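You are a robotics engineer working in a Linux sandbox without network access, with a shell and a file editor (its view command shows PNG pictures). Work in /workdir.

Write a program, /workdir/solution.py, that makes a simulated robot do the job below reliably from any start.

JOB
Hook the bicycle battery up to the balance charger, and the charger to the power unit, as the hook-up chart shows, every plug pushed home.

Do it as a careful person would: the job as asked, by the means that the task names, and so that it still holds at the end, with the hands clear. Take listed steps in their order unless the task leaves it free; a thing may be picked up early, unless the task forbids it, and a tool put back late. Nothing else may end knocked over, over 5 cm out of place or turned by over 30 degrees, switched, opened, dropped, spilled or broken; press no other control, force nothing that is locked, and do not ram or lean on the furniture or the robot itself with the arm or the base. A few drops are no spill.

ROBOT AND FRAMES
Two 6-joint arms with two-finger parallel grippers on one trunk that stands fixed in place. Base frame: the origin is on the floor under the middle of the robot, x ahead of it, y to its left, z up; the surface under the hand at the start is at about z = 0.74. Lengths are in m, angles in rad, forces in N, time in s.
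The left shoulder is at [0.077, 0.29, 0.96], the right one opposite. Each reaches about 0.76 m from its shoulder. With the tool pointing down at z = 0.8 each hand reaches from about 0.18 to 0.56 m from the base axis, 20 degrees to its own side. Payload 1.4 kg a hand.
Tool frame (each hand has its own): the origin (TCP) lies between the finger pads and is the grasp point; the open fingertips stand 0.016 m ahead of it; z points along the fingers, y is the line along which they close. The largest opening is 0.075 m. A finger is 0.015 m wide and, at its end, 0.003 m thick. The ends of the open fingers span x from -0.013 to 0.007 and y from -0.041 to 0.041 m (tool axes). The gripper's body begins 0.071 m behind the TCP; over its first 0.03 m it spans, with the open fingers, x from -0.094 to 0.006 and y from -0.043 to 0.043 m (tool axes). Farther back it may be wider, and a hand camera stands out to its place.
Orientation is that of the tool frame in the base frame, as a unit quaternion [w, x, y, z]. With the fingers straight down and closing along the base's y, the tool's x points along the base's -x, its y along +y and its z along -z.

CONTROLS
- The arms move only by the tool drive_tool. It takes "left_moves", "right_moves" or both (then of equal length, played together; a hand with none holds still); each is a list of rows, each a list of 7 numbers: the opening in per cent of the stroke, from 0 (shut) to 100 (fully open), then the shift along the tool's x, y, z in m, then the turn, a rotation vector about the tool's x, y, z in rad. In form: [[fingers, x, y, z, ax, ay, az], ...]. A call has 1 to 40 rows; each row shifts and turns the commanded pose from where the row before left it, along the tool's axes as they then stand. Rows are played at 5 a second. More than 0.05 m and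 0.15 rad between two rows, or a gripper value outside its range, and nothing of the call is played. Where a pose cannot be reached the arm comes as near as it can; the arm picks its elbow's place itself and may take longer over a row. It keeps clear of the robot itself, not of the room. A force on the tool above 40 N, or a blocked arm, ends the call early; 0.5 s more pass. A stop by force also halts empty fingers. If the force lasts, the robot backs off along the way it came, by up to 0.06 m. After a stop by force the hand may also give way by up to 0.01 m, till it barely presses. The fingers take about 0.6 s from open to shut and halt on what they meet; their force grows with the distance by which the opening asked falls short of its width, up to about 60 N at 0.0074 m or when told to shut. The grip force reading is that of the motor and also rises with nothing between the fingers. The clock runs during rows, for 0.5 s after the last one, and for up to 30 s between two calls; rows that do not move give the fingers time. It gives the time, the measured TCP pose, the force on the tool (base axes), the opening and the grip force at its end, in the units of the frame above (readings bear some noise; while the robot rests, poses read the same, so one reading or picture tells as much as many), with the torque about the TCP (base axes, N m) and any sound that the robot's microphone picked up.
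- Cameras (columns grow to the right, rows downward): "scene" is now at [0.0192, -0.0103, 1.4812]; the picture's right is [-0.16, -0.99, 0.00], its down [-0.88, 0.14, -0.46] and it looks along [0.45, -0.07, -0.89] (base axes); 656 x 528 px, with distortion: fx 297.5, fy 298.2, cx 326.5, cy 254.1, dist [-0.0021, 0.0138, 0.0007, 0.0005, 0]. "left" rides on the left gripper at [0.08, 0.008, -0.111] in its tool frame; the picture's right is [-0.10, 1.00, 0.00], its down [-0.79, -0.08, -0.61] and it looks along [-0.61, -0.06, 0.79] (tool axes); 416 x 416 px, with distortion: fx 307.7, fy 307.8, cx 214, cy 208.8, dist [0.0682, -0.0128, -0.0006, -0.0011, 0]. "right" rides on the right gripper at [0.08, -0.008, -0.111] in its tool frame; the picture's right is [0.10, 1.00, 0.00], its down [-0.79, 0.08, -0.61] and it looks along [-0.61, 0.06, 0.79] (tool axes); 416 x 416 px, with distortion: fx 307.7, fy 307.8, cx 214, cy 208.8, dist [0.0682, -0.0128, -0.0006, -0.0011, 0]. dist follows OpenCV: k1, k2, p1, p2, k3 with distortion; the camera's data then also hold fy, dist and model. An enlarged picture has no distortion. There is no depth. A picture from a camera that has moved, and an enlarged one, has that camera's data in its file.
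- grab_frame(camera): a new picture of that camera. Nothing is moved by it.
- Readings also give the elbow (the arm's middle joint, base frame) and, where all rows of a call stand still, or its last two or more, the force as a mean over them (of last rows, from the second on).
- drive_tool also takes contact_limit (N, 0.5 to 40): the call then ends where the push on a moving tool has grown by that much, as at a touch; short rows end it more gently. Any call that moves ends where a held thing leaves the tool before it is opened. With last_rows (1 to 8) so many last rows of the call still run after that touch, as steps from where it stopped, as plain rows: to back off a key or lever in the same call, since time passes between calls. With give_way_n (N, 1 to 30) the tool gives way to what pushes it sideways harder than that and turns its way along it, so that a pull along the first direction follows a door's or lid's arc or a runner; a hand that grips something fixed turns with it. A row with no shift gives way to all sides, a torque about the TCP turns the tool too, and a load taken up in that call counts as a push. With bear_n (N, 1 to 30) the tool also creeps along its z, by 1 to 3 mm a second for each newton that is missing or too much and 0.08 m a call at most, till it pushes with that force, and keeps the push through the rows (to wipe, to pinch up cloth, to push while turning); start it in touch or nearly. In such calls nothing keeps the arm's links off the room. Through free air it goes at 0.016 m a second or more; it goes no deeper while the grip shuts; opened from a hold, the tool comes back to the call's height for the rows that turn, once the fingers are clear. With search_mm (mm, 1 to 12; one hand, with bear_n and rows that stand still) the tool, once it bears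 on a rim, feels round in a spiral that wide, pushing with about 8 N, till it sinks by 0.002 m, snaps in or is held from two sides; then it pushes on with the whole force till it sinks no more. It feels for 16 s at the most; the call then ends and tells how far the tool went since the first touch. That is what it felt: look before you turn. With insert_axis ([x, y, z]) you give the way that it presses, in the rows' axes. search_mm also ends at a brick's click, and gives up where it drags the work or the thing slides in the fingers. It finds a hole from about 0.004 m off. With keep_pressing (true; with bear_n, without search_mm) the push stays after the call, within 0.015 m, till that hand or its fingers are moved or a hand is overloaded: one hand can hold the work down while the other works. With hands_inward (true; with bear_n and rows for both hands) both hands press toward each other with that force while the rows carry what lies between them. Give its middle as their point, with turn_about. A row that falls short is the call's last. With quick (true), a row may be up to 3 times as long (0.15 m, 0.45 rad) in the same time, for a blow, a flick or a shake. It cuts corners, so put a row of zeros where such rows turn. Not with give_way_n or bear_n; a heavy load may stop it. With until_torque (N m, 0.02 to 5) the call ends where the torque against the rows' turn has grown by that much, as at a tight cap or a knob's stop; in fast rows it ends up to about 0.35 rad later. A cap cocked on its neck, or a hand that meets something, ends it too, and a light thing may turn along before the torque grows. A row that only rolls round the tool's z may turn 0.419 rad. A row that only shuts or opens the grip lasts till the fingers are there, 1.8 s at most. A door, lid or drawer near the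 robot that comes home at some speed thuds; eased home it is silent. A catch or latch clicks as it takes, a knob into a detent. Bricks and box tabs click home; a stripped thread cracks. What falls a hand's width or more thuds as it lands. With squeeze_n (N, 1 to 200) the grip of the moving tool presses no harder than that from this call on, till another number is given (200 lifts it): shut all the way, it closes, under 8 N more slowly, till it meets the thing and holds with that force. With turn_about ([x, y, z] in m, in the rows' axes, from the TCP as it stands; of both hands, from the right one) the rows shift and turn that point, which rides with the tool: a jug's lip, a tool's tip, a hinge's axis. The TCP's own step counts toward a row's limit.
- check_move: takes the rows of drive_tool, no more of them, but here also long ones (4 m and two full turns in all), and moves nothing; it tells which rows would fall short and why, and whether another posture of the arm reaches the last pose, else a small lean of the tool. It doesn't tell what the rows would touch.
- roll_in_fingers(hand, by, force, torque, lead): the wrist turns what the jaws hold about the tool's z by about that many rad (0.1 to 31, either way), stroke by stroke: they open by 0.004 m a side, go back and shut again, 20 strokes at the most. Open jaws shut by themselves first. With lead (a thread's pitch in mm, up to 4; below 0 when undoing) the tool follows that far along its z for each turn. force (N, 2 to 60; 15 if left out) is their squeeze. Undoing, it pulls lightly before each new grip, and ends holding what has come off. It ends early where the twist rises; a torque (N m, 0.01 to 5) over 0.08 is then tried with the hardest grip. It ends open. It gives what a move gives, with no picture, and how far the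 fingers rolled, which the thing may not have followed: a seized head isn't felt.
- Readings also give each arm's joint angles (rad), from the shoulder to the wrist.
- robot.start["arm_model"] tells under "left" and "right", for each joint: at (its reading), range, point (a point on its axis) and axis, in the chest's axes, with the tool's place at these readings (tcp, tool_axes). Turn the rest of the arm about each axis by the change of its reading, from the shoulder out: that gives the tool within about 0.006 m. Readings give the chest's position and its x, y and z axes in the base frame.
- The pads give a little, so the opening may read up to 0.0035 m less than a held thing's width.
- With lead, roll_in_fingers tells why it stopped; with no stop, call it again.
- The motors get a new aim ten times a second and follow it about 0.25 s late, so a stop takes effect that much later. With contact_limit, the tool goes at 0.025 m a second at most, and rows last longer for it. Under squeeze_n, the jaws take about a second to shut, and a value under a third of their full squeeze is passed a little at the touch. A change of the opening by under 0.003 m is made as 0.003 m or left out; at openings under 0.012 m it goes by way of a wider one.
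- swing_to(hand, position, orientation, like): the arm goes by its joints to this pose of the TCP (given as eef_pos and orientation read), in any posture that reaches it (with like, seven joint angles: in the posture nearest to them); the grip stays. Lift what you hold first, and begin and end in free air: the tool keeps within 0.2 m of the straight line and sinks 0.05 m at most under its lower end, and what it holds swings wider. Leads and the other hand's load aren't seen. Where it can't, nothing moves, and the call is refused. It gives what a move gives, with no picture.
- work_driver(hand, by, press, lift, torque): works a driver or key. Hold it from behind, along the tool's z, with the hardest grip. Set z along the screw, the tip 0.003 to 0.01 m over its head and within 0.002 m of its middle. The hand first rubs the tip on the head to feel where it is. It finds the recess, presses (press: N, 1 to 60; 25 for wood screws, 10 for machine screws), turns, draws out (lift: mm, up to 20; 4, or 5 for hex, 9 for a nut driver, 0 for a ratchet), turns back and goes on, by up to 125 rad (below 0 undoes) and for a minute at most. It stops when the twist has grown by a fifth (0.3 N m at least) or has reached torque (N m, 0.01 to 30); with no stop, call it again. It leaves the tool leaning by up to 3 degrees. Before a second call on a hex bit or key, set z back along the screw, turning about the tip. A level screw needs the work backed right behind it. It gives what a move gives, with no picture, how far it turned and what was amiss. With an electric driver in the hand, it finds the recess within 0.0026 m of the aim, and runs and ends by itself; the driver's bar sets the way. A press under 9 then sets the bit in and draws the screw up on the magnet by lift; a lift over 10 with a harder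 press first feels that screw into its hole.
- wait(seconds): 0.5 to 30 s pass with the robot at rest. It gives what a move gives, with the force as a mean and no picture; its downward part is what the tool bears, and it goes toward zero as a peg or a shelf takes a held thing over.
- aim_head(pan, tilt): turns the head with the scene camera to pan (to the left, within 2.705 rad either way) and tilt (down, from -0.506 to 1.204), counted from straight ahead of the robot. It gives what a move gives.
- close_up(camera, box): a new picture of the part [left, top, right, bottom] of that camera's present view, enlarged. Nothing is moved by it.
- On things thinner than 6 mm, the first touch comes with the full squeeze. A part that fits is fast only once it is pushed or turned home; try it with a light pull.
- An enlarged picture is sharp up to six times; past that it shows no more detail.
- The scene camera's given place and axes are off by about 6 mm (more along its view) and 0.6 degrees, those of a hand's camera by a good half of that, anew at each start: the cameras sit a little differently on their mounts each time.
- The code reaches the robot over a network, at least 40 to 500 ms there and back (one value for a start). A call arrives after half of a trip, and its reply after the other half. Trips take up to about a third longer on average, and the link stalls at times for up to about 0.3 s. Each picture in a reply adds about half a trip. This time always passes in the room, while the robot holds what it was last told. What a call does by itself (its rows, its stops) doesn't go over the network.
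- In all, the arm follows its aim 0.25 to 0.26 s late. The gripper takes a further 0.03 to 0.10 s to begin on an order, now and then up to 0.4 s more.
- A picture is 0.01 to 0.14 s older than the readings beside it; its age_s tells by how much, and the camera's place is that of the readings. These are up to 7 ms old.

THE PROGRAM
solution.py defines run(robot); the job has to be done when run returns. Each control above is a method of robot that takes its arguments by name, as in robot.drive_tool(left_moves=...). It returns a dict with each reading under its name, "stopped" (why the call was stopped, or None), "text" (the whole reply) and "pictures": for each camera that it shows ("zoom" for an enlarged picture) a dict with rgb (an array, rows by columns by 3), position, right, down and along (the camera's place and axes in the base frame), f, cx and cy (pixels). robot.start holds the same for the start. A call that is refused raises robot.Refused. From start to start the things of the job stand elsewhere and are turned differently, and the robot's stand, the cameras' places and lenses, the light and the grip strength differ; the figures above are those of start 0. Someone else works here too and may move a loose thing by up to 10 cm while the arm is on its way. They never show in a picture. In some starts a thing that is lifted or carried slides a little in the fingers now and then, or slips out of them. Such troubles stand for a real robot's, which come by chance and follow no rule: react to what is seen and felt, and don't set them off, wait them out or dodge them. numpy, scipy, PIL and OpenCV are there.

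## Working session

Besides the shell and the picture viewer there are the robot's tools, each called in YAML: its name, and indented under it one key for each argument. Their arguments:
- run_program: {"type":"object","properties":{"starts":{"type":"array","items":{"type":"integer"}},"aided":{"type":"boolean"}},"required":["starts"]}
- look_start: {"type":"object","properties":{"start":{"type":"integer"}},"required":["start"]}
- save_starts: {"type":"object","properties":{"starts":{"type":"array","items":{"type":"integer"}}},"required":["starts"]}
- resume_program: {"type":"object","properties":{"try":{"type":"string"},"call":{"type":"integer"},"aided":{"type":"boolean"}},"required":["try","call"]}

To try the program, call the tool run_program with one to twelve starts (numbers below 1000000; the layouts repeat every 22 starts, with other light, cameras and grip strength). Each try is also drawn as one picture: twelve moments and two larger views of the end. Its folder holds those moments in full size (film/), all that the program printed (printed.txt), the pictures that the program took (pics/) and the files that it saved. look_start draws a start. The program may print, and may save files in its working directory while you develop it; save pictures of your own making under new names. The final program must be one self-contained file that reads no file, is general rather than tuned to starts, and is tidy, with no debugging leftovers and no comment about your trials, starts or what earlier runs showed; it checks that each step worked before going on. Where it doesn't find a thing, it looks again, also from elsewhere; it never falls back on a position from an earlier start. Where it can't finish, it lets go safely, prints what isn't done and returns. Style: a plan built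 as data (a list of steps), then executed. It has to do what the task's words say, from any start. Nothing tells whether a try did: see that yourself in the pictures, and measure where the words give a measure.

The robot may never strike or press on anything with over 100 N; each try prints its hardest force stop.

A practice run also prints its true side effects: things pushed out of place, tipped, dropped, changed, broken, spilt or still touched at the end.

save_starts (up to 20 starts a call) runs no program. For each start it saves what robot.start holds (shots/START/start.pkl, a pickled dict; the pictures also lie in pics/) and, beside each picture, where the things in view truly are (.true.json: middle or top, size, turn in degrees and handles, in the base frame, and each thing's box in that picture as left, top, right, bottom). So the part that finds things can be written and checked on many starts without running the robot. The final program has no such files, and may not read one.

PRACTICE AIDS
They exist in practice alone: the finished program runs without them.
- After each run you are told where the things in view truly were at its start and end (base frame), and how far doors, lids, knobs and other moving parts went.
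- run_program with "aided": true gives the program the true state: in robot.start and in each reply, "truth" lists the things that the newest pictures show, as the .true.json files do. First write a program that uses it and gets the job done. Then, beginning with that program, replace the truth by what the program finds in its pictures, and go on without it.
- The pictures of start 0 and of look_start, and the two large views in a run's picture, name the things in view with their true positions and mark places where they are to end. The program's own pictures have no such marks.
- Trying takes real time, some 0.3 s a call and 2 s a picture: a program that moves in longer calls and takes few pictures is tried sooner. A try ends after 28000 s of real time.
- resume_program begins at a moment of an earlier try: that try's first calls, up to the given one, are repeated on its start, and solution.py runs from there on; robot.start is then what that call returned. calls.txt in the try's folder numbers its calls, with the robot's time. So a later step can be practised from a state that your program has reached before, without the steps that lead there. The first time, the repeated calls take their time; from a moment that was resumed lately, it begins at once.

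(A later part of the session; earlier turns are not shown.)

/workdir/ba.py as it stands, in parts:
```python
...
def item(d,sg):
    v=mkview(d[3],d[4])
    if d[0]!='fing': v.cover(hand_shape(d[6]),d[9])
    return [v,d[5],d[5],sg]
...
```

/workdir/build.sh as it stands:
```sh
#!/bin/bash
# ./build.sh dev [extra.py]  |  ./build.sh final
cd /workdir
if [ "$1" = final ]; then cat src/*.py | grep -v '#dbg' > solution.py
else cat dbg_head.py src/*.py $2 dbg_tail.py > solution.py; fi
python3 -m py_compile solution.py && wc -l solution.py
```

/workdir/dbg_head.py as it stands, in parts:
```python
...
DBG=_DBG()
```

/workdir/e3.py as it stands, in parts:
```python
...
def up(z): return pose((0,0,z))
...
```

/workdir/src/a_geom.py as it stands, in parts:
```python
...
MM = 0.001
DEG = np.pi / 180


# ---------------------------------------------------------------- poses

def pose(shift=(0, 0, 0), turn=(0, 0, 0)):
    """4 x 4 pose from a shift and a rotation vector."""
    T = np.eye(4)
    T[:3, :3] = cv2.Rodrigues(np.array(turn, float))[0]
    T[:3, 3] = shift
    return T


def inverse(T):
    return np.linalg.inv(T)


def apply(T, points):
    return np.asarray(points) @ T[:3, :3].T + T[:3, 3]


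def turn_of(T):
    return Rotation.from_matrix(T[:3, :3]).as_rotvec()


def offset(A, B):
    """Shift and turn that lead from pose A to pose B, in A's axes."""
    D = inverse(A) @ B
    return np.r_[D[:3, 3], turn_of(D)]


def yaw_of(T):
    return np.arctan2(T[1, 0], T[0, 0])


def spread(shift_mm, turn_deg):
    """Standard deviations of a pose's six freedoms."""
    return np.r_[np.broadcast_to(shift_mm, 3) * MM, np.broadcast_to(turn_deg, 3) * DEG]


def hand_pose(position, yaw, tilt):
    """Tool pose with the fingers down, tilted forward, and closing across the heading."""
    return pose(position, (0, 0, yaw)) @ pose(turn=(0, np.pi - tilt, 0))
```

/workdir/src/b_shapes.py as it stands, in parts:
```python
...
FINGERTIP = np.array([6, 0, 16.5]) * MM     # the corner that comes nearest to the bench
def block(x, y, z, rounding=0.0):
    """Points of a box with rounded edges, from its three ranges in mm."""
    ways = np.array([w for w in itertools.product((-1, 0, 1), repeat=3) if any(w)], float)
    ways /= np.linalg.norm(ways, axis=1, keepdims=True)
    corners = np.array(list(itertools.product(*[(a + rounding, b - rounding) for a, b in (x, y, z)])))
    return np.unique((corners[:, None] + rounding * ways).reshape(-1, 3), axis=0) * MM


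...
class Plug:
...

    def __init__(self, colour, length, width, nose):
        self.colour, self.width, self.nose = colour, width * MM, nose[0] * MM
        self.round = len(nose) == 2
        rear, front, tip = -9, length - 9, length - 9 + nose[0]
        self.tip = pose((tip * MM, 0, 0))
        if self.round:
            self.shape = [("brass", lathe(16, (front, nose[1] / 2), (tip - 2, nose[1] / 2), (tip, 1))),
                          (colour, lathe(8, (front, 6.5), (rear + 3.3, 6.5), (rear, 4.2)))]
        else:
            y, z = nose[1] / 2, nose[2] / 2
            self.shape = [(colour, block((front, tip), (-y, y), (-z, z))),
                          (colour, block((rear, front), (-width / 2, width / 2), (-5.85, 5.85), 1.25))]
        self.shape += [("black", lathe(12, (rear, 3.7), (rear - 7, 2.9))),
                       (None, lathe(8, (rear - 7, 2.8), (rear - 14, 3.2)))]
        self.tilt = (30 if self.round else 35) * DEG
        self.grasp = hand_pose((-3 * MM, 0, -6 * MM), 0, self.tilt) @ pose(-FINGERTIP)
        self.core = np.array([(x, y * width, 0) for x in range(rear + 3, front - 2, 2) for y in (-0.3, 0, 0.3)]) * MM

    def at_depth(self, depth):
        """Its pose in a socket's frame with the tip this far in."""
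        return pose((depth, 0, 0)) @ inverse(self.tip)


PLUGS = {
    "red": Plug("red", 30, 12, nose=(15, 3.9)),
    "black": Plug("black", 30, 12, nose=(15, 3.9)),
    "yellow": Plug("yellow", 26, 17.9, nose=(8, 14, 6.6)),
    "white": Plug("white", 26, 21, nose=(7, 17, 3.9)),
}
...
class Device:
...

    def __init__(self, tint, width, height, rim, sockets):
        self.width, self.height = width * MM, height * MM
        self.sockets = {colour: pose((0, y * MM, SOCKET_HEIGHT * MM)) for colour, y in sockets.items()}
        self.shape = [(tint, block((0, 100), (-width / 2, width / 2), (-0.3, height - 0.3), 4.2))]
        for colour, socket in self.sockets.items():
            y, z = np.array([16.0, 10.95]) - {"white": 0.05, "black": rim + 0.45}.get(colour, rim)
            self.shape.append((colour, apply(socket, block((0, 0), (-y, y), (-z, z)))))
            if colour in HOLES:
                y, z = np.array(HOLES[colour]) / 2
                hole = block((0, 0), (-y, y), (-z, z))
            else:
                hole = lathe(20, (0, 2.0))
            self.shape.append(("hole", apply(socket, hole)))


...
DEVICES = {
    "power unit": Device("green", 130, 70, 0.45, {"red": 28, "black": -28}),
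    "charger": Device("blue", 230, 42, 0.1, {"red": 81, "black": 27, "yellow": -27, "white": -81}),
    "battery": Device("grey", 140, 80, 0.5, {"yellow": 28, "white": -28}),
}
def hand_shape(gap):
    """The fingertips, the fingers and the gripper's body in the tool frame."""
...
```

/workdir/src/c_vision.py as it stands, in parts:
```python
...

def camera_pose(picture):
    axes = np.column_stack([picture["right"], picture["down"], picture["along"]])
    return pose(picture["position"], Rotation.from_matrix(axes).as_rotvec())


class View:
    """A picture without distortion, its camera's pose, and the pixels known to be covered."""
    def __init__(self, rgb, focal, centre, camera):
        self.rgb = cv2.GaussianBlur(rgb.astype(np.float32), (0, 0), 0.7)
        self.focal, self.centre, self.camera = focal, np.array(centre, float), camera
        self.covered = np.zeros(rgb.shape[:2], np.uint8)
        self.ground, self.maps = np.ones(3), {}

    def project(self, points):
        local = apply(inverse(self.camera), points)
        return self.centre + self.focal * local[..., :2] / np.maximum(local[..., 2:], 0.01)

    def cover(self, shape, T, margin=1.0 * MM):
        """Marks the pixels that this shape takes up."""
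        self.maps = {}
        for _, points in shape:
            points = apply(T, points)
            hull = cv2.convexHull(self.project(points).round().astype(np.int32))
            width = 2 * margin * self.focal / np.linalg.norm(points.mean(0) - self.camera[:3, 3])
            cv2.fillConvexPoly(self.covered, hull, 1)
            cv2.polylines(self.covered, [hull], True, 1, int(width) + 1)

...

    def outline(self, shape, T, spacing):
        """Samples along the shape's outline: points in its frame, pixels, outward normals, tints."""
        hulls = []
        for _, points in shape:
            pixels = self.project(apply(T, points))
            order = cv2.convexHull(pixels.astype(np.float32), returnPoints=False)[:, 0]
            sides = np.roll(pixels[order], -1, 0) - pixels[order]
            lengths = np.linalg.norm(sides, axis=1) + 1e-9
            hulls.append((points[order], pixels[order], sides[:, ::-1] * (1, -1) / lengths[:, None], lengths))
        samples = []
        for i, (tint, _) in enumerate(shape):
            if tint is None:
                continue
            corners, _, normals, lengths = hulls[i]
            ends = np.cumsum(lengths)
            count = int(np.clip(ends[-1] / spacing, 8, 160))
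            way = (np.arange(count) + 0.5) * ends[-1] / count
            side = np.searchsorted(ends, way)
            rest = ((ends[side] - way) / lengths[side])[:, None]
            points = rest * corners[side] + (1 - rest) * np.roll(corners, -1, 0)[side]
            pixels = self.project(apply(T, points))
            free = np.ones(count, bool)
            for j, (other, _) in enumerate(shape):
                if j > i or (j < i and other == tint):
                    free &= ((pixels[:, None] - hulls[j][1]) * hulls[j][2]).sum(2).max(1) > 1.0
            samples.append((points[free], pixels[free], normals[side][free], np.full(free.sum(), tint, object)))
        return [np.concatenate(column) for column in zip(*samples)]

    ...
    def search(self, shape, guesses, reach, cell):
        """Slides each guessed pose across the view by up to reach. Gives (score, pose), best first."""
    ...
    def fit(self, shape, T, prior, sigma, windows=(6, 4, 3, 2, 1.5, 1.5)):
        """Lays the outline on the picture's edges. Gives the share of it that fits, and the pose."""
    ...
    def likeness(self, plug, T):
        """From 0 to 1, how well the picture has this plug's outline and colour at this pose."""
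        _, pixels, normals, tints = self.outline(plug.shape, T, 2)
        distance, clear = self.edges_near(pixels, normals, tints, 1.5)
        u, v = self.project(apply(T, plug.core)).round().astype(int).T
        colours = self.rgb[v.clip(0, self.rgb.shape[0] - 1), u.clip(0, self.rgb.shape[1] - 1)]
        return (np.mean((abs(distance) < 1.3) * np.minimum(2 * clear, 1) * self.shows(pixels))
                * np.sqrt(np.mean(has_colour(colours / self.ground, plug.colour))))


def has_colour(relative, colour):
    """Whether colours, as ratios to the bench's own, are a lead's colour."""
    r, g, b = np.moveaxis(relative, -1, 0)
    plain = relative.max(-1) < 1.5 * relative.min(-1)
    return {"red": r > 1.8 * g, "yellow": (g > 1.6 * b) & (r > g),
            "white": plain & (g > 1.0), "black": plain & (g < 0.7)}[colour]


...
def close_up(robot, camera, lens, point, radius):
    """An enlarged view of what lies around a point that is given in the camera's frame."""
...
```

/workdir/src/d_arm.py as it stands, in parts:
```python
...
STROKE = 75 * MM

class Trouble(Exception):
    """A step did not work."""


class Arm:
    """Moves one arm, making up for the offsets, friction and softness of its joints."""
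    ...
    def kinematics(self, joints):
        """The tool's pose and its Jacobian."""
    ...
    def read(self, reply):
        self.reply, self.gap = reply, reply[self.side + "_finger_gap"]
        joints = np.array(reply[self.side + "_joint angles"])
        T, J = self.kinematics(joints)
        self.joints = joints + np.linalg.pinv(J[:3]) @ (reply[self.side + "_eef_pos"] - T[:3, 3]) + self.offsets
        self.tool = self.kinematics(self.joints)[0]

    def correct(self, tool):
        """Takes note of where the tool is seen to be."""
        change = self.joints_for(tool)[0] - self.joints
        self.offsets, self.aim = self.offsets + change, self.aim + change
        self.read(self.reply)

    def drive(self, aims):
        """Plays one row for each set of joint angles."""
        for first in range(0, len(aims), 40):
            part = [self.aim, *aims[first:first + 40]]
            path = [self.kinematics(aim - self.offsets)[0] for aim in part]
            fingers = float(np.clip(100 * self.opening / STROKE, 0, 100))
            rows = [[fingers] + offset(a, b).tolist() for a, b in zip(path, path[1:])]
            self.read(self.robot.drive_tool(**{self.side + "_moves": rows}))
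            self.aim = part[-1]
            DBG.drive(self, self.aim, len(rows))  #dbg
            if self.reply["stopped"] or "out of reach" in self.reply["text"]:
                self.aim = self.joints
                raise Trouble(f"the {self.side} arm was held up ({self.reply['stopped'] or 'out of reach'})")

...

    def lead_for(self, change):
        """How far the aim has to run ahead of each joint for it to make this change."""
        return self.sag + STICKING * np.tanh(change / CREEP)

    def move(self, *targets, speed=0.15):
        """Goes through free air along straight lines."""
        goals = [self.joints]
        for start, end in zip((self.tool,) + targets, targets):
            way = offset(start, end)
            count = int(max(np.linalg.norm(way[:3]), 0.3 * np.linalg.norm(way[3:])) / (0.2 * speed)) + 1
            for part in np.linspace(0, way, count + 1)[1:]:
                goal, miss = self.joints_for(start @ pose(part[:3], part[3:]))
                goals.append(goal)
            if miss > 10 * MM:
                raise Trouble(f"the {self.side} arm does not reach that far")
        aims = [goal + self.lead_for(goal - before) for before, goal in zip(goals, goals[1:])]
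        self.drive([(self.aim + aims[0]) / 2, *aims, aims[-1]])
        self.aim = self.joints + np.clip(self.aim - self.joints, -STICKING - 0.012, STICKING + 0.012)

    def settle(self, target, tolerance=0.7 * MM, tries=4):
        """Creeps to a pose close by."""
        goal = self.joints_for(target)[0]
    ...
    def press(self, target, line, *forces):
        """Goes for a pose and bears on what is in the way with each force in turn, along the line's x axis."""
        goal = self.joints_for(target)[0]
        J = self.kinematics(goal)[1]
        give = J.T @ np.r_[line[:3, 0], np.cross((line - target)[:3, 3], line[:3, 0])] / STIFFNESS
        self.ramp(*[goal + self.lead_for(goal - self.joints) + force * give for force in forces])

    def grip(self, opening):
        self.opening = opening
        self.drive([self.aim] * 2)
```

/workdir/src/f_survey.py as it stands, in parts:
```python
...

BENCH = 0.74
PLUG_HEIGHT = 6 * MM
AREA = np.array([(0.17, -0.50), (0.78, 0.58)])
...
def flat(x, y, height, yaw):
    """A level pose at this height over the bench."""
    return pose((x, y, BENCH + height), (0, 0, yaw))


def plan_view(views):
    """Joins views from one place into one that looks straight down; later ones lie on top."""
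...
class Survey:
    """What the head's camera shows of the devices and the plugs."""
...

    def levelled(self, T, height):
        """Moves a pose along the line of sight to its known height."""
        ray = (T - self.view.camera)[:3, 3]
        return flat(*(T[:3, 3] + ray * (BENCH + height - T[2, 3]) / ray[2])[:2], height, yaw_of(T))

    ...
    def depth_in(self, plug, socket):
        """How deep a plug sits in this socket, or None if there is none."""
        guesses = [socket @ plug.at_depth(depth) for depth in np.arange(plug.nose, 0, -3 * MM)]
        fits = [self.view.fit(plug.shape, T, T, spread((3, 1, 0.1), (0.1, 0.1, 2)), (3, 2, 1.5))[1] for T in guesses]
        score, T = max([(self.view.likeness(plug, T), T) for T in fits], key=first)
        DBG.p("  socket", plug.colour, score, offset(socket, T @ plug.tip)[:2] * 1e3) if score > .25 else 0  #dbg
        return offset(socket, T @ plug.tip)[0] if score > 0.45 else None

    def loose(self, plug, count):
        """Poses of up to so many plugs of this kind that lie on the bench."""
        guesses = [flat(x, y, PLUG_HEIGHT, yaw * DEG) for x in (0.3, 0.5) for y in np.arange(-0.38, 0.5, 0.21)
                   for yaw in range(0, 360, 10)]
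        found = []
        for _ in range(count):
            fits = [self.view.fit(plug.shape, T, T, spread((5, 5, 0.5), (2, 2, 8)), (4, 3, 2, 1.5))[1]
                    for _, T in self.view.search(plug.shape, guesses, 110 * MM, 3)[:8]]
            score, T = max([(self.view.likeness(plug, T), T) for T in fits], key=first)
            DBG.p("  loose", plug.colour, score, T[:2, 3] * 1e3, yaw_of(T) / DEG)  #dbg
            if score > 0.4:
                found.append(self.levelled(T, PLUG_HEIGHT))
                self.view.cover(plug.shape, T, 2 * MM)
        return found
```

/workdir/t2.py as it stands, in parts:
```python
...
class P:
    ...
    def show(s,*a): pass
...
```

```bash
cd /workdir && grep -rh -A3 -i "check_move\|would fall\|every row" runs/00*/printed.txt | head -20; python3 - <<'E'
import re
s=open('src/b_shapes.py').read()
s=s.replace("(front, 6.5), (rear + 3.3, 6.5)","(front, 6.4), (rear + 3.3, 6.4)").replace("30, 12, nose","30, 11.8, nose")
s=s.replace('''        self.tilt = (30 if self.round else 35) * DEG
        self.grasp = hand_pose((-3 * MM, 0, -6 * MM), 0, self.tilt) @ pose(-FINGERTIP)
''','')
s=s.replace('''    def __init__(self, tint, width, height, rim, sockets):
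        self.width, self.height = width * MM, height * MM
''','''    def __init__(self, tint, width, height, rim, sockets):
        self.bounds = np.array([(0, -width / 2, 0), (100, width / 2, height)]) * MM
''')
s+='''

def grasp_pose(tilt, shift=0.0):
    """The tool's pose in a plug's frame, with the fingertips on the bench beside it."""
    return hand_pose((shift - 4 * MM, 0, -5.4 * MM), 0, tilt) @ pose(-FINGERTIP)


def hand_points(gap):
    """Points all over the fingers, the gripper's body and the camera."""
    parts = [points for _, points in hand_shape(gap)] + [block((60, 100), (-30, 30), (-140, -98))]
    return np.concatenate([np.linspace(a, b, 15) for points in parts for a, b in itertools.combinations(points, 2)])
'''
open('src/b_shapes.py','w').write(s)

s=open('src/a_geom.py').read()
s+='''

def raised(T, height):
    return pose((0, 0, height)) @ T


def first(item):
    return item[0]
'''
s=s.replace('''DEG = np.pi / 180
''','''DEG = np.pi / 180
BENCH = 0.74


class Trouble(Exception):
    """A step did not work."""
''')
open('src/a_geom.py','w').write(s)

s=open('src/c_vision.py').read()
s=s.replace("self.ground, self.maps = np.ones(3), {}","self.maps = {}").replace("has_colour(colours / self.ground,","has_colour(colours,")
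s=s[:s.index('def has_colour')]+'''def has_colour(rgb, colour):
    """Whether pixels have the colour of this lead."""
    r, g, b = np.moveaxis(rgb / BENCH_GREY, -1, 0)
    plain = rgb.max(-1) < 1.5 * rgb.min(-1)
    return {"red": r > 1.8 * g, "yellow": (g > 1.6 * b) & (r > g),
            "white": plain & (g > 0.8), "black": plain & (g < 0.7)}[colour]


class Camera:
    """Takes enlarged pictures, with their colours balanced on the grey of the bench."""

    def __init__(self, robot, name):
        self.robot, self.name, self.lens = robot, name, robot.start["pictures"][name]
        self.gains = np.ones(3)

    def view(self, place, point, radius):
        """What lies around a point, seen by the camera at this place."""
        x, y, z = apply(inverse(place), point)
        size = np.array(self.lens["rgb"].shape[1::-1])
        half = size * min(self.lens["f"] * radius / z / size[0], 0.5)
        middle = np.clip(np.array([x, y]) * self.lens["f"] / z + (self.lens["cx"], self.lens["cy"]), half, size - half)
        box = np.r_[middle - half, middle + half].round().astype(int).tolist()
        picture = self.robot.close_up(camera=self.name, box=box)["pictures"]["zoom"]
        return View(picture["rgb"] * self.gains, picture["f"], (picture["cx"], picture["cy"]), place)

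    def balance(self, view):
        self.gains *= BENCH_GREY / np.median(view.rgb[view.covered == 0], axis=0)
'''
s=s.replace('''def camera_pose(picture):
    axes = np.column_stack([picture["right"], picture["down"], picture["along"]])
    return pose(picture["position"], Rotation.from_matrix(axes).as_rotvec())
''','''BENCH_GREY = 120


def camera_pose(picture):
    return pose(picture["position"], turn_of(np.column_stack([picture[k] for k in ("right", "down", "along")])))
''')
open('src/c_vision.py','w').write(s)

s=open('src/d_arm.py').read()
s=s.replace('''class Trouble(Exception):
    """A step did not work."""


''','')
a=s.index('    def drive');b=s.index('    def lead_for')
s=s[:a]+'''    def rows(self, aims):
        path = [self.kinematics(aim - self.offsets)[0] for aim in [self.aim, *aims]]
        fingers = float(np.clip(100 * self.opening / STROKE, 0, 100))
        return {self.side + "_moves": [[fingers] + offset(a, b).tolist() for a, b in zip(path, path[1:])]}

    def reaches(self, *targets):
        """Whether the arm gets to all these poses, short of being stretched out or meeting the robot."""
        goals, misses = zip(*map(self.joints_for, targets))
        if max(misses) > 1 * MM or min(goal[3] for goal in goals) < 0.6:
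            return False
        text = self.robot.check_move(**self.rows(goals))["text"]
        DBG.p("check", text)  #dbg
        return "short by" not in text

    def drive(self, aims):
        """Plays one row for each set of joint angles."""
        for start in range(0, len(aims), 40):
            part = aims[start:start + 40]
            self.read(self.robot.drive_tool(**self.rows(part)))
            self.aim = part[-1]
            DBG.drive(self, self.aim, len(part))  #dbg
            if self.reply["stopped"] or "out of reach" in self.reply["text"]:
                self.aim = self.joints
            if self.reply["stopped"]:
                raise Trouble(self.reply["stopped"])

    def ramp(self, *aims):
        """Leads the joints' aim evenly through new ones."""
        rows = []
        for start, end in zip((self.aim,) + aims, aims):
            rows += list(np.linspace(start, end, int(abs(end - start).max() / 0.045) + 2)[1:])
        self.drive(rows + rows[-1:])

'''+s[b:]
s=s.replace('''STICKING + 0.012)
''','''STICKING + 0.012)
        if np.linalg.norm((self.tool - targets[-1])[:3, 3]) > 25 * MM:
            raise Trouble(f"the {self.side} arm did not get there")
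''')
open('src/d_arm.py','w').write(s)

s=open('src/f_survey.py').read()
s=s.replace("BENCH = 0.74\n","")
a=s.index('    def __init__');b=s.index('    def levelled')
s=s[:a]+'''    def __init__(self, views, least):
        self.view, self.least = plan_view(views), least
        self.devices = {name: self.find_device(name) for name in DEVICES}
        self.depths = {(name, colour): self.depth_in(PLUGS[colour], self.socket(name, colour))
                       for name, device in DEVICES.items() for colour in device.sockets}
        for name, T in self.devices.items():
            self.view.cover(self.shape_of(name), T, 1 * MM)
        behind = self.view.project(apply(self.devices["charger"], (0.11, 0, 0)))[1]
        self.view.covered[:max(int(behind), 0)] = 1
        self.loose = {}
        for colour, plug in PLUGS.items():
            self.pair_off(colour, self.find_loose(plug, len(self.empty(colour))))
        DBG.show(self.view, [(self.shape_of(n), T) for n, T in self.devices.items()] + [(PLUGS[c].shape, T) for (_, c), T in self.loose.items()], "survey")  #dbg

    def socket(self, name, colour):
        return self.devices[name] @ DEVICES[name].sockets[colour]

    def empty(self, colour):
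        return [key for key, depth in self.depths.items() if key[1] == colour and depth is None]

    def is_home(self, name, colour):
        return (self.depths[name, colour] or 0) > PLUGS[colour].nose - 2 * MM

    def shape_of(self, name):
        """A device's shape, with the plugs in its sockets hiding parts of it."""
        return DEVICES[name].shape + [
            (None, apply(socket @ PLUGS[colour].at_depth(self.depths[name, colour]), points))
            for colour, socket in DEVICES[name].sockets.items() if self.depths[name, colour] is not None
            for _, points in PLUGS[colour].shape[1:]]

    def pair_off(self, colour, plugs):
        """Gives each loose plug one of the empty sockets, so that the ways are short."""
        def way(keys):
            return sum(((self.socket(*key) - T)[:2, 3] ** 2).sum() for key, T in zip(keys, plugs))

        self.loose.update(zip(min(itertools.permutations(self.empty(colour)), key=way), plugs))

    def in_lane(self, key):
        """The other loose plugs that a plug in this socket would bury under its lead."""
        places = {other: offset(self.socket(*key), T) for other, T in self.loose.items() if other != key}
        return [other for other, (x, y, *_) in places.items() if x > -0.11 and abs(y) < 20 * MM]

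    def clutter(self, T, x, y):
        """The share of a patch of the bench, given by its ranges in mm around a pose, that leads take up."""
        grid = np.array(list(itertools.product(np.arange(*x), np.arange(*y), [0]))) * MM
        pixels = self.view.project(apply(T, grid))
        rgb = self.view.colours_at(pixels)
        around = self.view.colours_at(self.view.project(apply(T, (grid - grid.mean(0)) * 8)))
        ratio = rgb / np.median(around, axis=0)
        return np.mean((ratio.max(1) > 1.3) | (ratio.min(1) < 0.5))

    def crowding(self, plug, T, shift):
        """How much is in the way of the fingers beside a plug."""
        x, y = (shift / MM - 9, shift / MM + 7), plug.width / 2 / MM
        return max(self.clutter(T, x, (y + 3, y + 11)), self.clutter(T, x, (-y - 10, -y - 2)))

    def clearance(self, tool, gap):
        """How near the hand comes to a device."""
        points = hand_points(gap)
        local = {name: apply(inverse(T) @ tool, points) for name, T in self.devices.items()}
        return min(np.maximum(DEVICES[name].bounds[0] - p, p - DEVICES[name].bounds[1]).max(1).min()
                   for name, p in local.items())

'''+s[b:]
s=s.replace("def loose(self","def find_loose(self").replace("if score > 0.4:","if score > self.least:")
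open('src/f_survey.py','w').write(s)
s=open('src/c_vision.py').read()
s=s.replace('''        u, v = self.project(apply(T, plug.core)).round().astype(int).T
        colours = self.rgb[v.clip(0, self.rgb.shape[0] - 1), u.clip(0, self.rgb.shape[1] - 1)]
''','''        colours = self.colours_at(self.project(apply(T, plug.core)))
''').replace('''    def outline(self''','''    def colours_at(self, pixels):
        u, v = pixels.round().astype(int).clip(0, np.array(self.rgb.shape[1::-1]) - 1).T
        return self.rgb[v, u]

    def outline(self''')
open('src/c_vision.py','w').write(s)
E
cat > src/e_hand.py <<'E'


# ---------------------------------------------------------------- hands

PARKING = {"left": hand_pose((0.22, 0.43, 1.03), 0, 20 * DEG), "right": hand_pose((0.26, -0.32, 1.03), 0, 20 * DEG)}
DOWNWARD = pose(turn=(0, np.pi / 2, 0))
PUSHES = (8, 14, 20, 25, 30, 33)        # N


class Hand(Arm):
    """An arm with its camera and the plug that it holds."""

    def __init__(self, robot, side):
        super().__init__(robot, side)
        self.camera = Camera(robot, side)
        self.mount = inverse(self.tool) @ camera_pose(self.camera.lens)
        self.plug, self.held = None, None

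    def view(self, T, radius, hide_fingers=True):
        view = self.camera.view(self.tool @ self.mount, T[:3, 3], radius)
        if hide_fingers:
            view.cover(hand_shape(self.plug.width if self.plug else self.gap), self.tool, 0.5 * MM)
        return view

    def find_mount(self):
        """Where the camera sits on the hand, from where it sees the fingertips, and how sure that is."""
        view, shape = self.view(self.tool @ pose(FINGERTIP), self.gap / 2 + 18 * MM, False), hand_shape(self.gap)
        guesses = [pose(view.camera[:3, 2] * depth * MM) @ self.tool for depth in range(-12, 13, 2)]
        share, T = max([view.fit(shape, T, self.tool, spread(5, 0.3))
                        for _, T in view.search(shape, guesses, 12 * MM, 2)[:3]], key=first)
        DBG.p("fingers", share, offset(self.tool, T)[:3] * 1e3); DBG.show(view, [(shape, T)], "fingers %.2f" % share)  #dbg
        view.cover(shape, T)
        self.camera.balance(view)
        return share, inverse(T) @ view.camera

    def find_device(self, shape, expected, socket, radius):
        """The pose of a device as this hand sees it."""
        view = self.view(expected @ socket, radius)
        if self.plug:
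            view.cover(self.plug.shape, self.tool @ self.held)
        fits = [view.fit(shape, expected, expected, spread(10, 0.5))]
        if fits[0][0] < 0.85:
            guesses = [view.camera @ pose((0, 0, depth * MM), (0, 0, roll * DEG)) @ inverse(view.camera)
                       @ expected @ pose(turn=(0, pitch * DEG, 0))
                       for depth in (-12, 0, 12) for roll in (-6, -3, 0, 3, 6) for pitch in (-4, 0, 4)]
            fits += [view.fit(shape, T, expected, spread(15, (2, 1, 2)), (10, 8, 6, 4, 3, 2, 1.5, 1.5))
                     for _, T in view.search(shape, guesses, radius / 3, 4)[:3]]
        share, T = max(fits, key=first)
        DBG.p("device", share, offset(expected @ socket, T @ socket) / spread(1, 1)); DBG.show(view, [(shape, T)], "device %.2f" % share)  #dbg
        if share < 0.45:
            raise Trouble("the device is not where it was seen")
        return T

    def find_plug(self, plug, expected, reach):
        """The pose of a plug that is to be gripped."""
        view = self.view(expected, 25 * MM + reach)
        guesses = [pose(view.camera[:3, 2] * depth * reach) @ expected @ pose(turn=(0, 0, yaw * DEG))
                   for depth in (-0.5, 0, 0.5) for yaw in (-10, -5, 0, 5, 10)]
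        fits = [view.fit(plug.shape, T, expected, spread((10, 10, 2), (0.5, 0.5, 5)))[1]
                for _, T in view.search(plug.shape, guesses, reach, 4)[:3]]
        score, T = max([(view.likeness(plug, T), T) for T in fits], key=first)
        DBG.p("plug", score, offset(expected, T) / spread(1, 1)); DBG.show(view, [(plug.shape, T)], "plug %.2f" % score)  #dbg
        if score < 0.4:
            raise Trouble(f"the {plug.colour} plug is not where it was seen")
        return T

    def find_held(self):
        """Measures how the plug sits between the fingers, and follows it if it has slid."""
        shape, expected = self.plug.shape, self.tool @ self.held
        view = self.view(expected, 30 * MM)
        share, T = max([view.fit(shape, expected @ pose((x * MM, 0, 0)), expected, spread((2, 0.5, 0.05), (0.3, 3, 0.3)))
                        for x in (-3, 0, 3)], key=first)
        guesses = [expected @ pose((x * MM, 0, 0), (0, pitch * DEG, 0)) for pitch in range(-24, 25, 4) for x in (-5, 0, 5)]
        slid_share, slid = max([view.fit(shape, guess, expected, spread((1, 0.5, 1), (0.3, 5, 0.3)))
                                for _, guess in view.search(shape, guesses, 10 * MM, 3)[:3]], key=first)
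        DBG.p("held", share, offset(expected, T) / spread(1, 1), "slid", slid_share, offset(expected, slid) / spread(1, 1), self.gap * 1e3)  #dbg
        if slid_share > share + 0.12:
            share, T = slid_share, slid
        DBG.show(view, [(shape, T)], "held %.2f" % share)  #dbg
        if share < 0.4 or not self.grips(self.plug):
            raise Trouble(f"the {self.plug.colour} plug has slipped")
        self.held = inverse(self.tool) @ T

    def grips(self, plug):
        return -2.5 * MM < self.gap - plug.width < 0.3 * MM

    def take(self, plug, T, grasp, margin, on_bench=True):
        """Comes down on a plug, looking on the way, and grips it."""
        self.opening = plug.width + 2 * margin
        self.move(raised(T @ grasp, 70 * MM), raised(T @ grasp, 32 * MM))
        T = self.find_plug(plug, T, 25 * MM)
        for _ in range(3):
            self.move(raised(T @ grasp, 16 * MM), speed=0.04)
            self.settle(raised(T @ grasp, 15 * MM), 1.5 * MM, 2)
            T = self.find_plug(plug, T, 8 * MM)
            self.move(raised(T @ grasp, 2 * MM), speed=0.03)
            if on_bench:
                self.press(raised(T @ grasp, -3 * MM), T @ DOWNWARD, 2)
            else:
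                self.settle(T @ grasp, 1 * MM)
            T = self.find_plug(plug, T, 6 * MM)
            miss = offset(T, self.tool @ inverse(grasp))
            DBG.p("grasp miss", miss / spread(1, 1))  #dbg
            if abs(miss[0]) < 5 * MM and abs(miss[1]) < margin and miss[2] < 5 * MM:
                break
        else:
            raise Trouble(f"the fingers do not get round the {plug.colour} plug")
        self.grip(0)
        DBG.p("gap", self.gap * 1e3)  #dbg
        if not self.grips(plug):
            raise Trouble(f"the fingers have not closed on the {plug.colour} plug alone")
        self.plug, self.held = plug, inverse(grasp)
        if on_bench:
            self.move(raised(self.tool, 15 * MM), speed=0.05)
        self.find_held()

    def carry(self, T):
        """Takes the plug over the other leads, and well in front of the devices, to this pose."""
        here = self.tool @ self.held
        tops = [raised(place, BENCH + 45 * MM - place[2, 3]) for place in (here, T)]
        back = pose((min(T[0, 3] - here[0, 3], 0), 0, 0)) @ tops[0]
        self.move(*[place @ inverse(self.held) for place in (tops[0], back, tops[1], T)], speed=0.08)

    def lay(self, T):
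        """Lays the plug on the bench."""
        self.carry(raised(T, 6 * MM))
        self.press(raised(T, -3 * MM) @ inverse(self.held), T @ DOWNWARD, 1.5)
        self.let_go()

    def let_go(self):
        self.ramp(self.joints + self.sag)
        self.plug = None
        self.grip(self.gap + 9 * MM)

    def park(self):
        """Goes up and out of the head camera's way."""
        if abs(offset(self.tool, PARKING[self.side])[:3]).max() > 20 * MM:
            if self.tool[2, 3] < BENCH + 0.1:
                self.move(pose((-8 * MM, 0, 40 * MM)) @ self.tool, speed=0.06)
            self.move(raised(self.tool, max(BENCH + 0.13 - self.tool[2, 3], 0)), PARKING[self.side], speed=0.18)


class Insertion:
    """Guides the plug in a hand into a socket by the hand's camera."""

    def __init__(self, hand, shape, device, socket):
        self.hand, self.shape, self.device, self.socket = hand, shape, device, socket
        self.look(130 * MM)

    def look(self, radius=85 * MM):
        """Finds the device anew; notes how deep the tip is and how far off the socket's axis."""
        self.device = self.hand.find_device(self.shape, self.device, self.socket, radius)
        self.mouth = self.device @ self.socket
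        self.depth, *self.aside = offset(self.mouth, self.hand.tool @ self.hand.held @ self.hand.plug.tip)[:3]
        DBG.p("   tip", offset(self.mouth, self.hand.tool @ self.hand.held @ self.hand.plug.tip) / spread(1, 1))  #dbg

    def tool_at(self, depth, rise=0.0):
        return raised(self.mouth, rise) @ self.hand.plug.at_depth(depth) @ inverse(self.hand.held)

    def enter(self, rise):
        """Lines the tip up just before the socket and sets it in. Tells whether it stayed on the axis."""
        self.hand.move(self.tool_at(-12 * MM, rise), speed=0.04)
        self.look()
        for _ in range(5):
            self.hand.settle(self.tool_at(-4 * MM, rise), tries=3)
            self.look()
            if np.hypot(self.aside[0], self.aside[1] - rise) < 0.9 * MM:
                break
        self.hand.press(self.tool_at(4 * MM, rise), self.mouth, 0)
        self.hand.press(self.tool_at(5 * MM, rise), self.mouth, 3)
        self.look()
        return np.hypot(*self.aside) < 3 * MM

    def push_home(self):
        """Pushes in strokes of growing force till the plug snaps in. Tells whether it is home."""
        nose = self.hand.plug.nose
        for force in PUSHES:
            for _ in range(5):
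                before = self.mouth
                self.hand.press(self.tool_at(nose), self.mouth, force, 3)
                snapped = "snap" in self.hand.reply["text"]
                DBG.p("PUSH", force)  #dbg
                self.look()
                if snapped and self.depth > nose / 2:
                    return True
                if np.hypot(*self.aside) > 3 * MM or (force > 10 and self.depth < 1 * MM):
                    return False
                device_slid = offset(before, self.mouth)[0] > 10 * MM
                if not device_slid:
                    break
        return self.depth > nose - 2.5 * MM

    def back_off(self):
        self.hand.press(self.tool_at(self.depth), self.mouth, 0)
        self.hand.move(self.tool_at(-10 * MM), self.tool_at(-40 * MM, 5 * MM), speed=0.04)
E
cat > src/g_job.py <<'E'


# ---------------------------------------------------------------- the job

CHART = [[("battery", "yellow"), ("charger", "yellow"), ("battery", "white"), ("charger", "white")],
         [("charger", "red"), ("power unit", "red"), ("charger", "black"), ("power unit", "black")]]
HEAD_AIMS = [(0.05, 1.0), (0.3, 0.9), (-0.2, 1.1)]
ATTEMPTS = 6


class Job:
    def __init__(self, robot):
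        self.robot, self.head = robot, Camera(robot, "scene")
        self.hands = {side: Hand(robot, side) for side in PARKING}
        self.head_aim, self.head_place, self.seen = None, None, None
        self.tried = []

    def raise_arm(self, side):
        hand = self.hands[side]
        hand.move(hand_pose((*hand.tool[:2, 3], PARKING[side][2, 3]), 0, 15 * DEG), PARKING[side])

    def look(self, wanted=None):
        """Surveys the bench with both hands parked; looks from elsewhere where something is missing."""
        for hand in self.hands.values():
            hand.park()
        for aim, least in zip(HEAD_AIMS, (0.62, 0.55, 0.45)):
            if aim != self.head_aim:
                self.robot.aim_head(pan=aim[0], tilt=aim[1])
                self.head_aim = aim
                self.head_place = camera_pose(self.robot.grab_frame(camera="scene")["pictures"]["scene"])
                self.head.balance(self.head.view(self.head_place, (0.4, 0.05, BENCH), 0.15))
            views = [self.head.view(self.head_place, (0.44, y, BENCH), radius)
                     for y, radius in ((0.04, 0.65), (0.3, 0.25), (-0.22, 0.25), (0.04, 0.24))]
            try:
                self.seen = Survey(views, least)
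            except Trouble:
                if aim == HEAD_AIMS[-1]:
                    raise
                continue
            if wanted is None or wanted in self.seen.loose or self.seen.depths[wanted] is not None:
                return
        raise Trouble(f"the {wanted[1]} plug is not to be seen")

    def calibrate(self, side):
        """Finds where this hand's camera sits, then, from the charger, how its joints read."""
        hand, charger = self.hands[side], DEVICES["charger"]
        device, socket = self.seen.devices["charger"], charger.sockets["red" if side == "left" else "white"]
        hand.opening, mounts = 50 * MM, []
        for x, y in ((-0.13, 0), (-0.13, 0.03), (-0.15, -0.03)):
            hand.move(device @ socket @ hand_pose((x, y, 0.07), 0, 10 * DEG))
            mounts.append(hand.find_mount())
            if mounts[-1][0] > 0.9:
                break
        share, mount = max(mounts, key=first)
        if share < 0.6:
            raise Trouble("the fingertips are not to be seen")
        hand.mount = mount
        hand.move(device @ socket @ hand_pose((-0.08, 0, 0.06), 0, 32 * DEG))
        hand.correct(device @ inverse(hand.find_device(charger.shape, device, socket, 0.15)) @ hand.tool)
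        DBG.p("offsets", hand.offsets / DEG)  #dbg
        hand.park()

    def free_places(self, key):
        """Poses on the bench before a socket where its plug could be laid, the least cluttered first."""
        x, y = self.seen.socket(*key)[:2, 3]
        places = [flat(x - back * MM, y + aside * MM, PLUG_HEIGHT, 0)
                  for aside in (0, -12, 12, -24, 24) for back in (75, 60, 90, 105)]
        return sorted(places, key=lambda T: round(self.seen.clutter(T, (-20, 30), (-22, 23)) * 30))

    def choose_grip(self, key, T, to_socket):
        """The best hand and grasp for a plug, and where it has to be laid first, if anywhere."""
        seen, plug = self.seen, PLUGS[key[1]]
        home, place = seen.socket(*key) @ plug.at_depth(plug.nose), self.free_places(key)[0]
        ways = [(0, tilt, 0, home) for tilt in (30, 35, 25, 38, 20) if to_socket]
        if key in seen.loose:
            ways += [(0.2 + share, tilt, shift * MM, place @ pose(turn=(0, 0, share * yaw_of(T))))
                     for tilt in (30, 38, 15, 0) for shift in (0, 6, 12) for share in (0, 0.5)]
        options = []
        for (extra, tilt, shift, goal), hand in itertools.product(ways, self.hands.values()):
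            kind = (key, hand.side, shift, goal is home)
            stretch = max(np.linalg.norm(end[:2, 3] - hand.model["point"][0, :2]) for end in (T, goal))
            cost = extra + seen.crowding(plug, T, shift) + abs(tilt - 31) / 150 + stretch + 0.12 * self.tried.count(kind)
            options.append((cost, kind, hand, grasp_pose(tilt * DEG, shift), goal))
        for cost, kind, hand, grasp, goal in sorted(options, key=first):
            if (min(seen.clearance(end @ grasp, plug.width + 10 * MM) for end in (T, goal)) > 4 * MM
                    and hand.reaches(raised(T @ grasp, 45 * MM), pose((-8 * MM, 0, 0)) @ T @ grasp, goal @ grasp)):
                self.tried.append(kind)
                DBG.p("CHOICE", kind, "tilt", np.arcsin(grasp[0, 2]) / DEG, "cost", cost, "crowd", seen.crowding(plug, T, kind[2]), T[:2, 3] * 1e3, yaw_of(T) / DEG)  #dbg
                margin = 3.5 * MM if seen.crowding(plug, T, kind[2]) > 0.1 else 6 * MM
                return hand, grasp, margin, None if goal is home else goal
        raise Trouble(f"no hand can get at the {plug.colour} plug")

    def shift_plug(self, key, to_socket):
        """Takes the plug that is meant for a socket into it, or to a free place before it."""
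        seen, plug = self.seen, PLUGS[key[1]]
        lying = key in seen.loose
        T = seen.loose[key] if lying else seen.socket(*key) @ plug.at_depth(seen.depths[key])
        hand, grasp, margin, place = self.choose_grip(key, T, to_socket)
        hand.take(plug, T, grasp, margin, lying)
        if place is not None:
            hand.lay(place)
            return
        if lying:
            hand.carry(raised(seen.socket(*key) @ plug.at_depth(-40 * MM), 8 * MM))
        insertion = Insertion(hand, seen.shape_of(key[0]), seen.devices[key[0]], DEVICES[key[0]].sockets[key[1]])
        for rise in (0, 0, 1.2 * MM, -1.2 * MM):
            if lying:
                hand.find_held()
                tool = seen.socket(*key) @ plug.at_depth(plug.nose) @ inverse(hand.held)
                DBG.p("clearance", seen.clearance(tool, plug.width) * 1e3)  #dbg
                if seen.clearance(tool, plug.width) < 0 or -tool[2, 2] < np.cos(46 * DEG):
                    raise Trouble(f"the {plug.colour} plug sits askew in the fingers")
            if (not lying or insertion.enter(rise)) and insertion.push_home() or insertion.depth > 5 * MM:
                hand.let_go()
                return
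            insertion.back_off()
            lying = True
        raise Trouble(f"the {plug.colour} plug does not go in")

    def plug_in(self, name, colour):
        """Works on one socket till the head's camera shows its plug home."""
        key, cleared = (name, colour), []
        for _ in range(ATTEMPTS):
            if key not in self.seen.loose and self.seen.depths[key] is None:
                self.look(key)
            if self.seen.is_home(*key):
                return
            in_lane = [other for other in self.seen.in_lane(key) if sum(kind[0] == other for kind in self.tried) < 2]
            if in_lane:
                self.shift_plug(in_lane[0], False)
            else:
                self.shift_plug(key, True)
            self.look()
        if not self.seen.is_home(*key):
            raise Trouble(f"the {colour} plug does not stay home")

    def recover(self):
        """Lays down what a hand holds, opens the fingers and surveys the bench anew."""
        for hand in self.hands.values():
            if hand.plug and hand.gap > 5 * MM:
                T = hand.tool @ hand.held
                front = min(device[0, 3] for device in self.seen.devices.values())
                attempt(hand.lay, flat(min(T[0, 3], front - 60 * MM), T[1, 3], PLUG_HEIGHT, yaw_of(T)))
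            if hand.opening == 0:
                hand.let_go()
        self.look()

    def plan_plugs(self):
        """The chart's stages in their order; within each, free plugs with short ways come first."""
        def effort(key):
            if key not in self.seen.loose:
                return np.inf
            T = self.seen.loose[key]
            return (len(self.seen.in_lane(key)) + self.seen.crowding(PLUGS[key[1]], T, 0)
                    + np.linalg.norm((self.seen.socket(*key) - T)[:2, 3]))

        return [(self.plug_in, *key) for stage in CHART for key in sorted(stage, key=effort)]

    def execute(self, plan):
        """Takes the steps in turn, each till it has worked. Tells whether all did."""
        for step in plan:
            DBG.p("STEP", step[0].__name__, *step[1:])  #dbg
            for _ in range(ATTEMPTS):
                if attempt(*step):
                    break
                attempt(self.recover)
            else:
                return False
        return True


def attempt(action, *arguments):
    try:
        action(*arguments)
    except Trouble as trouble:
        print(f"{action.__name__}: {trouble}")
        DBG.p("TROUBLE", action.__name__, trouble)  #dbg
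        return False
    return True


def run(robot):
    job = Job(robot)
    preparation = [(job.raise_arm, "left"), (job.raise_arm, "right"), (job.look,),
                   (job.calibrate, "left"), (job.calibrate, "right"), (job.look,)]
    if job.execute(preparation):
        plan = job.plan_plugs()
        job.execute(plan + plan)
    undone = [f"{colour} lead to the {name}" for stage in CHART for name, colour in stage
              if not (job.seen and job.seen.is_home(name, colour))]
    print("Not done: " + ", ".join(undone) if undone else "All eight plugs are home.")
E
./build.sh dev
```

```text
1058 solution.py
```

run_program:
  starts: [0,1]
  aided: true

```text
start 0: the program ran to its end; ended at 531 s after 424 calls; force stops 1, the hardest at 40 N; side effects: none; picture: runs/015_start0/film.png
truly, at the start (base frame, m): red lead middle [0.287, 0.139, 0.744]; red plug middle [0.371, 0.229, 0.746], turned -66.0 degrees; red plug middle [0.402, 0.144, 0.746], turned -64.0 degrees; black lead middle [0.295, 0.053, 0.745]; black plug middle [0.406, 0.089, 0.746], turned -96.0 degrees; black plug middle [0.403, -0.002, 0.746], turned -97.0 degrees; yellow lead middle [0.347, -0.05, 0.743]; yellow plug middle [0.464, -0.04, 0.746], turned -109.0 degrees; yellow plug middle [0.434, -0.129, 0.746], turned -109.0 degrees; white lead middle [0.345, -0.331, 0.743]; white plug middle [0.447, -0.272, 0.746], turned -83.0 degrees; white plug middle [0.457, -0.365, 0.746], turned -83.0 degrees; green power unit middle [0.555, 0.225, 0.775], turned -90.0 degrees; blue balance charger middle [0.555, -0.03, 0.761], turned -90.0 degrees; grey bicycle battery middle [0.54, -0.241, 0.78], turned -91.0 degrees; teal cell middle [0.315, 0.423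, 0.755], turned -90.0 degrees
truly, at the end (base frame, m): red lead middle [0.288, 0.134, 0.744]; red plug middle [0.371, 0.229, 0.746], turned -65.0 degrees; red plug middle [0.413, 0.081, 0.746], turned -105.0 degrees; black lead middle [0.295, 0.052, 0.744]; black plug middle [0.402, 0.069, 0.746], turned -112.0 degrees; black plug middle [0.403, -0.002, 0.746], turned -94.0 degrees; yellow lead middle [0.39, -0.099, 0.748]; yellow plug middle [0.497, -0.057, 0.761], turned -90.0 degrees; yellow plug middle [0.477, -0.205, 0.761], turned -102.0 degrees; white lead middle [0.392, 0.036, 0.749]; white plug middle [0.485, 0.201, 0.746], turned -51.0 degrees; white plug middle [0.363, -0.155, 0.746], turned 179.0 degrees; teal cell middle [0.315, 0.459, 0.755], turned -90.0 degrees; teal cell middle [0.315, 0.423, 0.755], turned -90.0 degrees; teal cell middle [0.315, 0.495, 0.755], turned -90.0 degrees; teal cell middle [0.315, 0.531, 0.755], turned -90.0 degrees
plug_in: stopped in row 28 (right hand): the force on the tool passed its limit at 40 N (the readings are from after the stop); the commanded pose is now the measured one
plug_in: the white plug is not where it was seen
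plug_in: the white plug is not where it was seen
plug_in: stopped in row 13 (right hand): the arm was blocked; the commanded pose is now the measured one
plug_in: the left arm did not get there
lay: the left arm did not get there
recover: the left arm did not get there
plug_in: the left arm did not get there
Not done: yellow lead to the battery, white lead to the battery, white lead to the charger, red lead to the charger, red lead to the power unit, black lead to the charger, black lead to the power unit

start 1: the program ran to its end; ended at 566 s after 488 calls; force stops 1, the hardest at 40 N; side effects: none; picture: runs/015_start1/film.png
truly, at the start (base frame, m): red lead middle [0.305, 0.249, 0.743]; red plug middle [0.419, 0.285, 0.746], turned -96.0 degrees; red plug middle [0.409, 0.191, 0.746], turned -96.0 degrees; black lead middle [0.297, 0.068, 0.743]; black plug middle [0.407, 0.117, 0.746], turned -89.0 degrees; black plug middle [0.408, 0.023, 0.746], turned -89.0 degrees; yellow lead middle [0.274, -0.084, 0.743]; yellow plug middle [0.382, -0.038, 0.746], turned -91.0 degrees; yellow plug middle [0.381, -0.132, 0.746], turned -91.0 degrees; white lead middle [0.347, -0.252, 0.743]; white plug middle [0.451, -0.199, 0.746], turned -87.0 degrees; white plug middle [0.456, -0.293, 0.746], turned -87.0 degrees; green power unit middle [0.555, 0.225, 0.775], turned -90.0 degrees; blue balance charger middle [0.544, -0.018, 0.761], turned -89.0 degrees; grey bicycle battery middle [0.554, -0.233, 0.78], turned -88.0 degrees; teal cell middle [0.315, 0.423, 0.755], turned -90.0 degrees
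truly, at the end (base frame, m): red lead middle [0.397, 0.159, 0.751]; red plug middle [0.5, 0.253, 0.761], turned -90.0 degrees; red plug middle [0.499, 0.064, 0.761], turned -90.0 degrees; black lead middle [0.397, 0.101, 0.749]; black plug middle [0.5, 0.197, 0.761], turned -90.0 degrees; black plug middle [0.499, 0.009, 0.761], turned -90.0 degrees; yellow lead middle [0.393, -0.124, 0.75]; yellow plug middle [0.497, -0.045, 0.761], turned -90.0 degrees; yellow plug middle [0.497, -0.204, 0.761], turned -90.0 degrees; white lead middle [0.406, -0.198, 0.752]; white plug middle [0.496, -0.098, 0.761], turned -90.0 degrees; white plug middle [0.496, -0.26, 0.761], turned -89.0 degrees; teal cell middle [0.315, 0.423, 0.755], turned -90.0 degrees; teal cell middle [0.315, 0.459, 0.755], turned -90.0 degrees; teal cell middle [0.315, 0.495, 0.755], turned -90.0 degrees; cell rest middle [0.315, 0.495, 0.745], turned -90.0 degrees
plug_in: no hand can get at the yellow plug
plug_in: no hand can get at the yellow plug
plug_in: no hand can get at the yellow plug
plug_in: stopped in row 2 (left hand): the force on the tool passed its limit at 40 N (the readings are from after the stop); the commanded pose is now the measured one
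All eight plugs are home.
```

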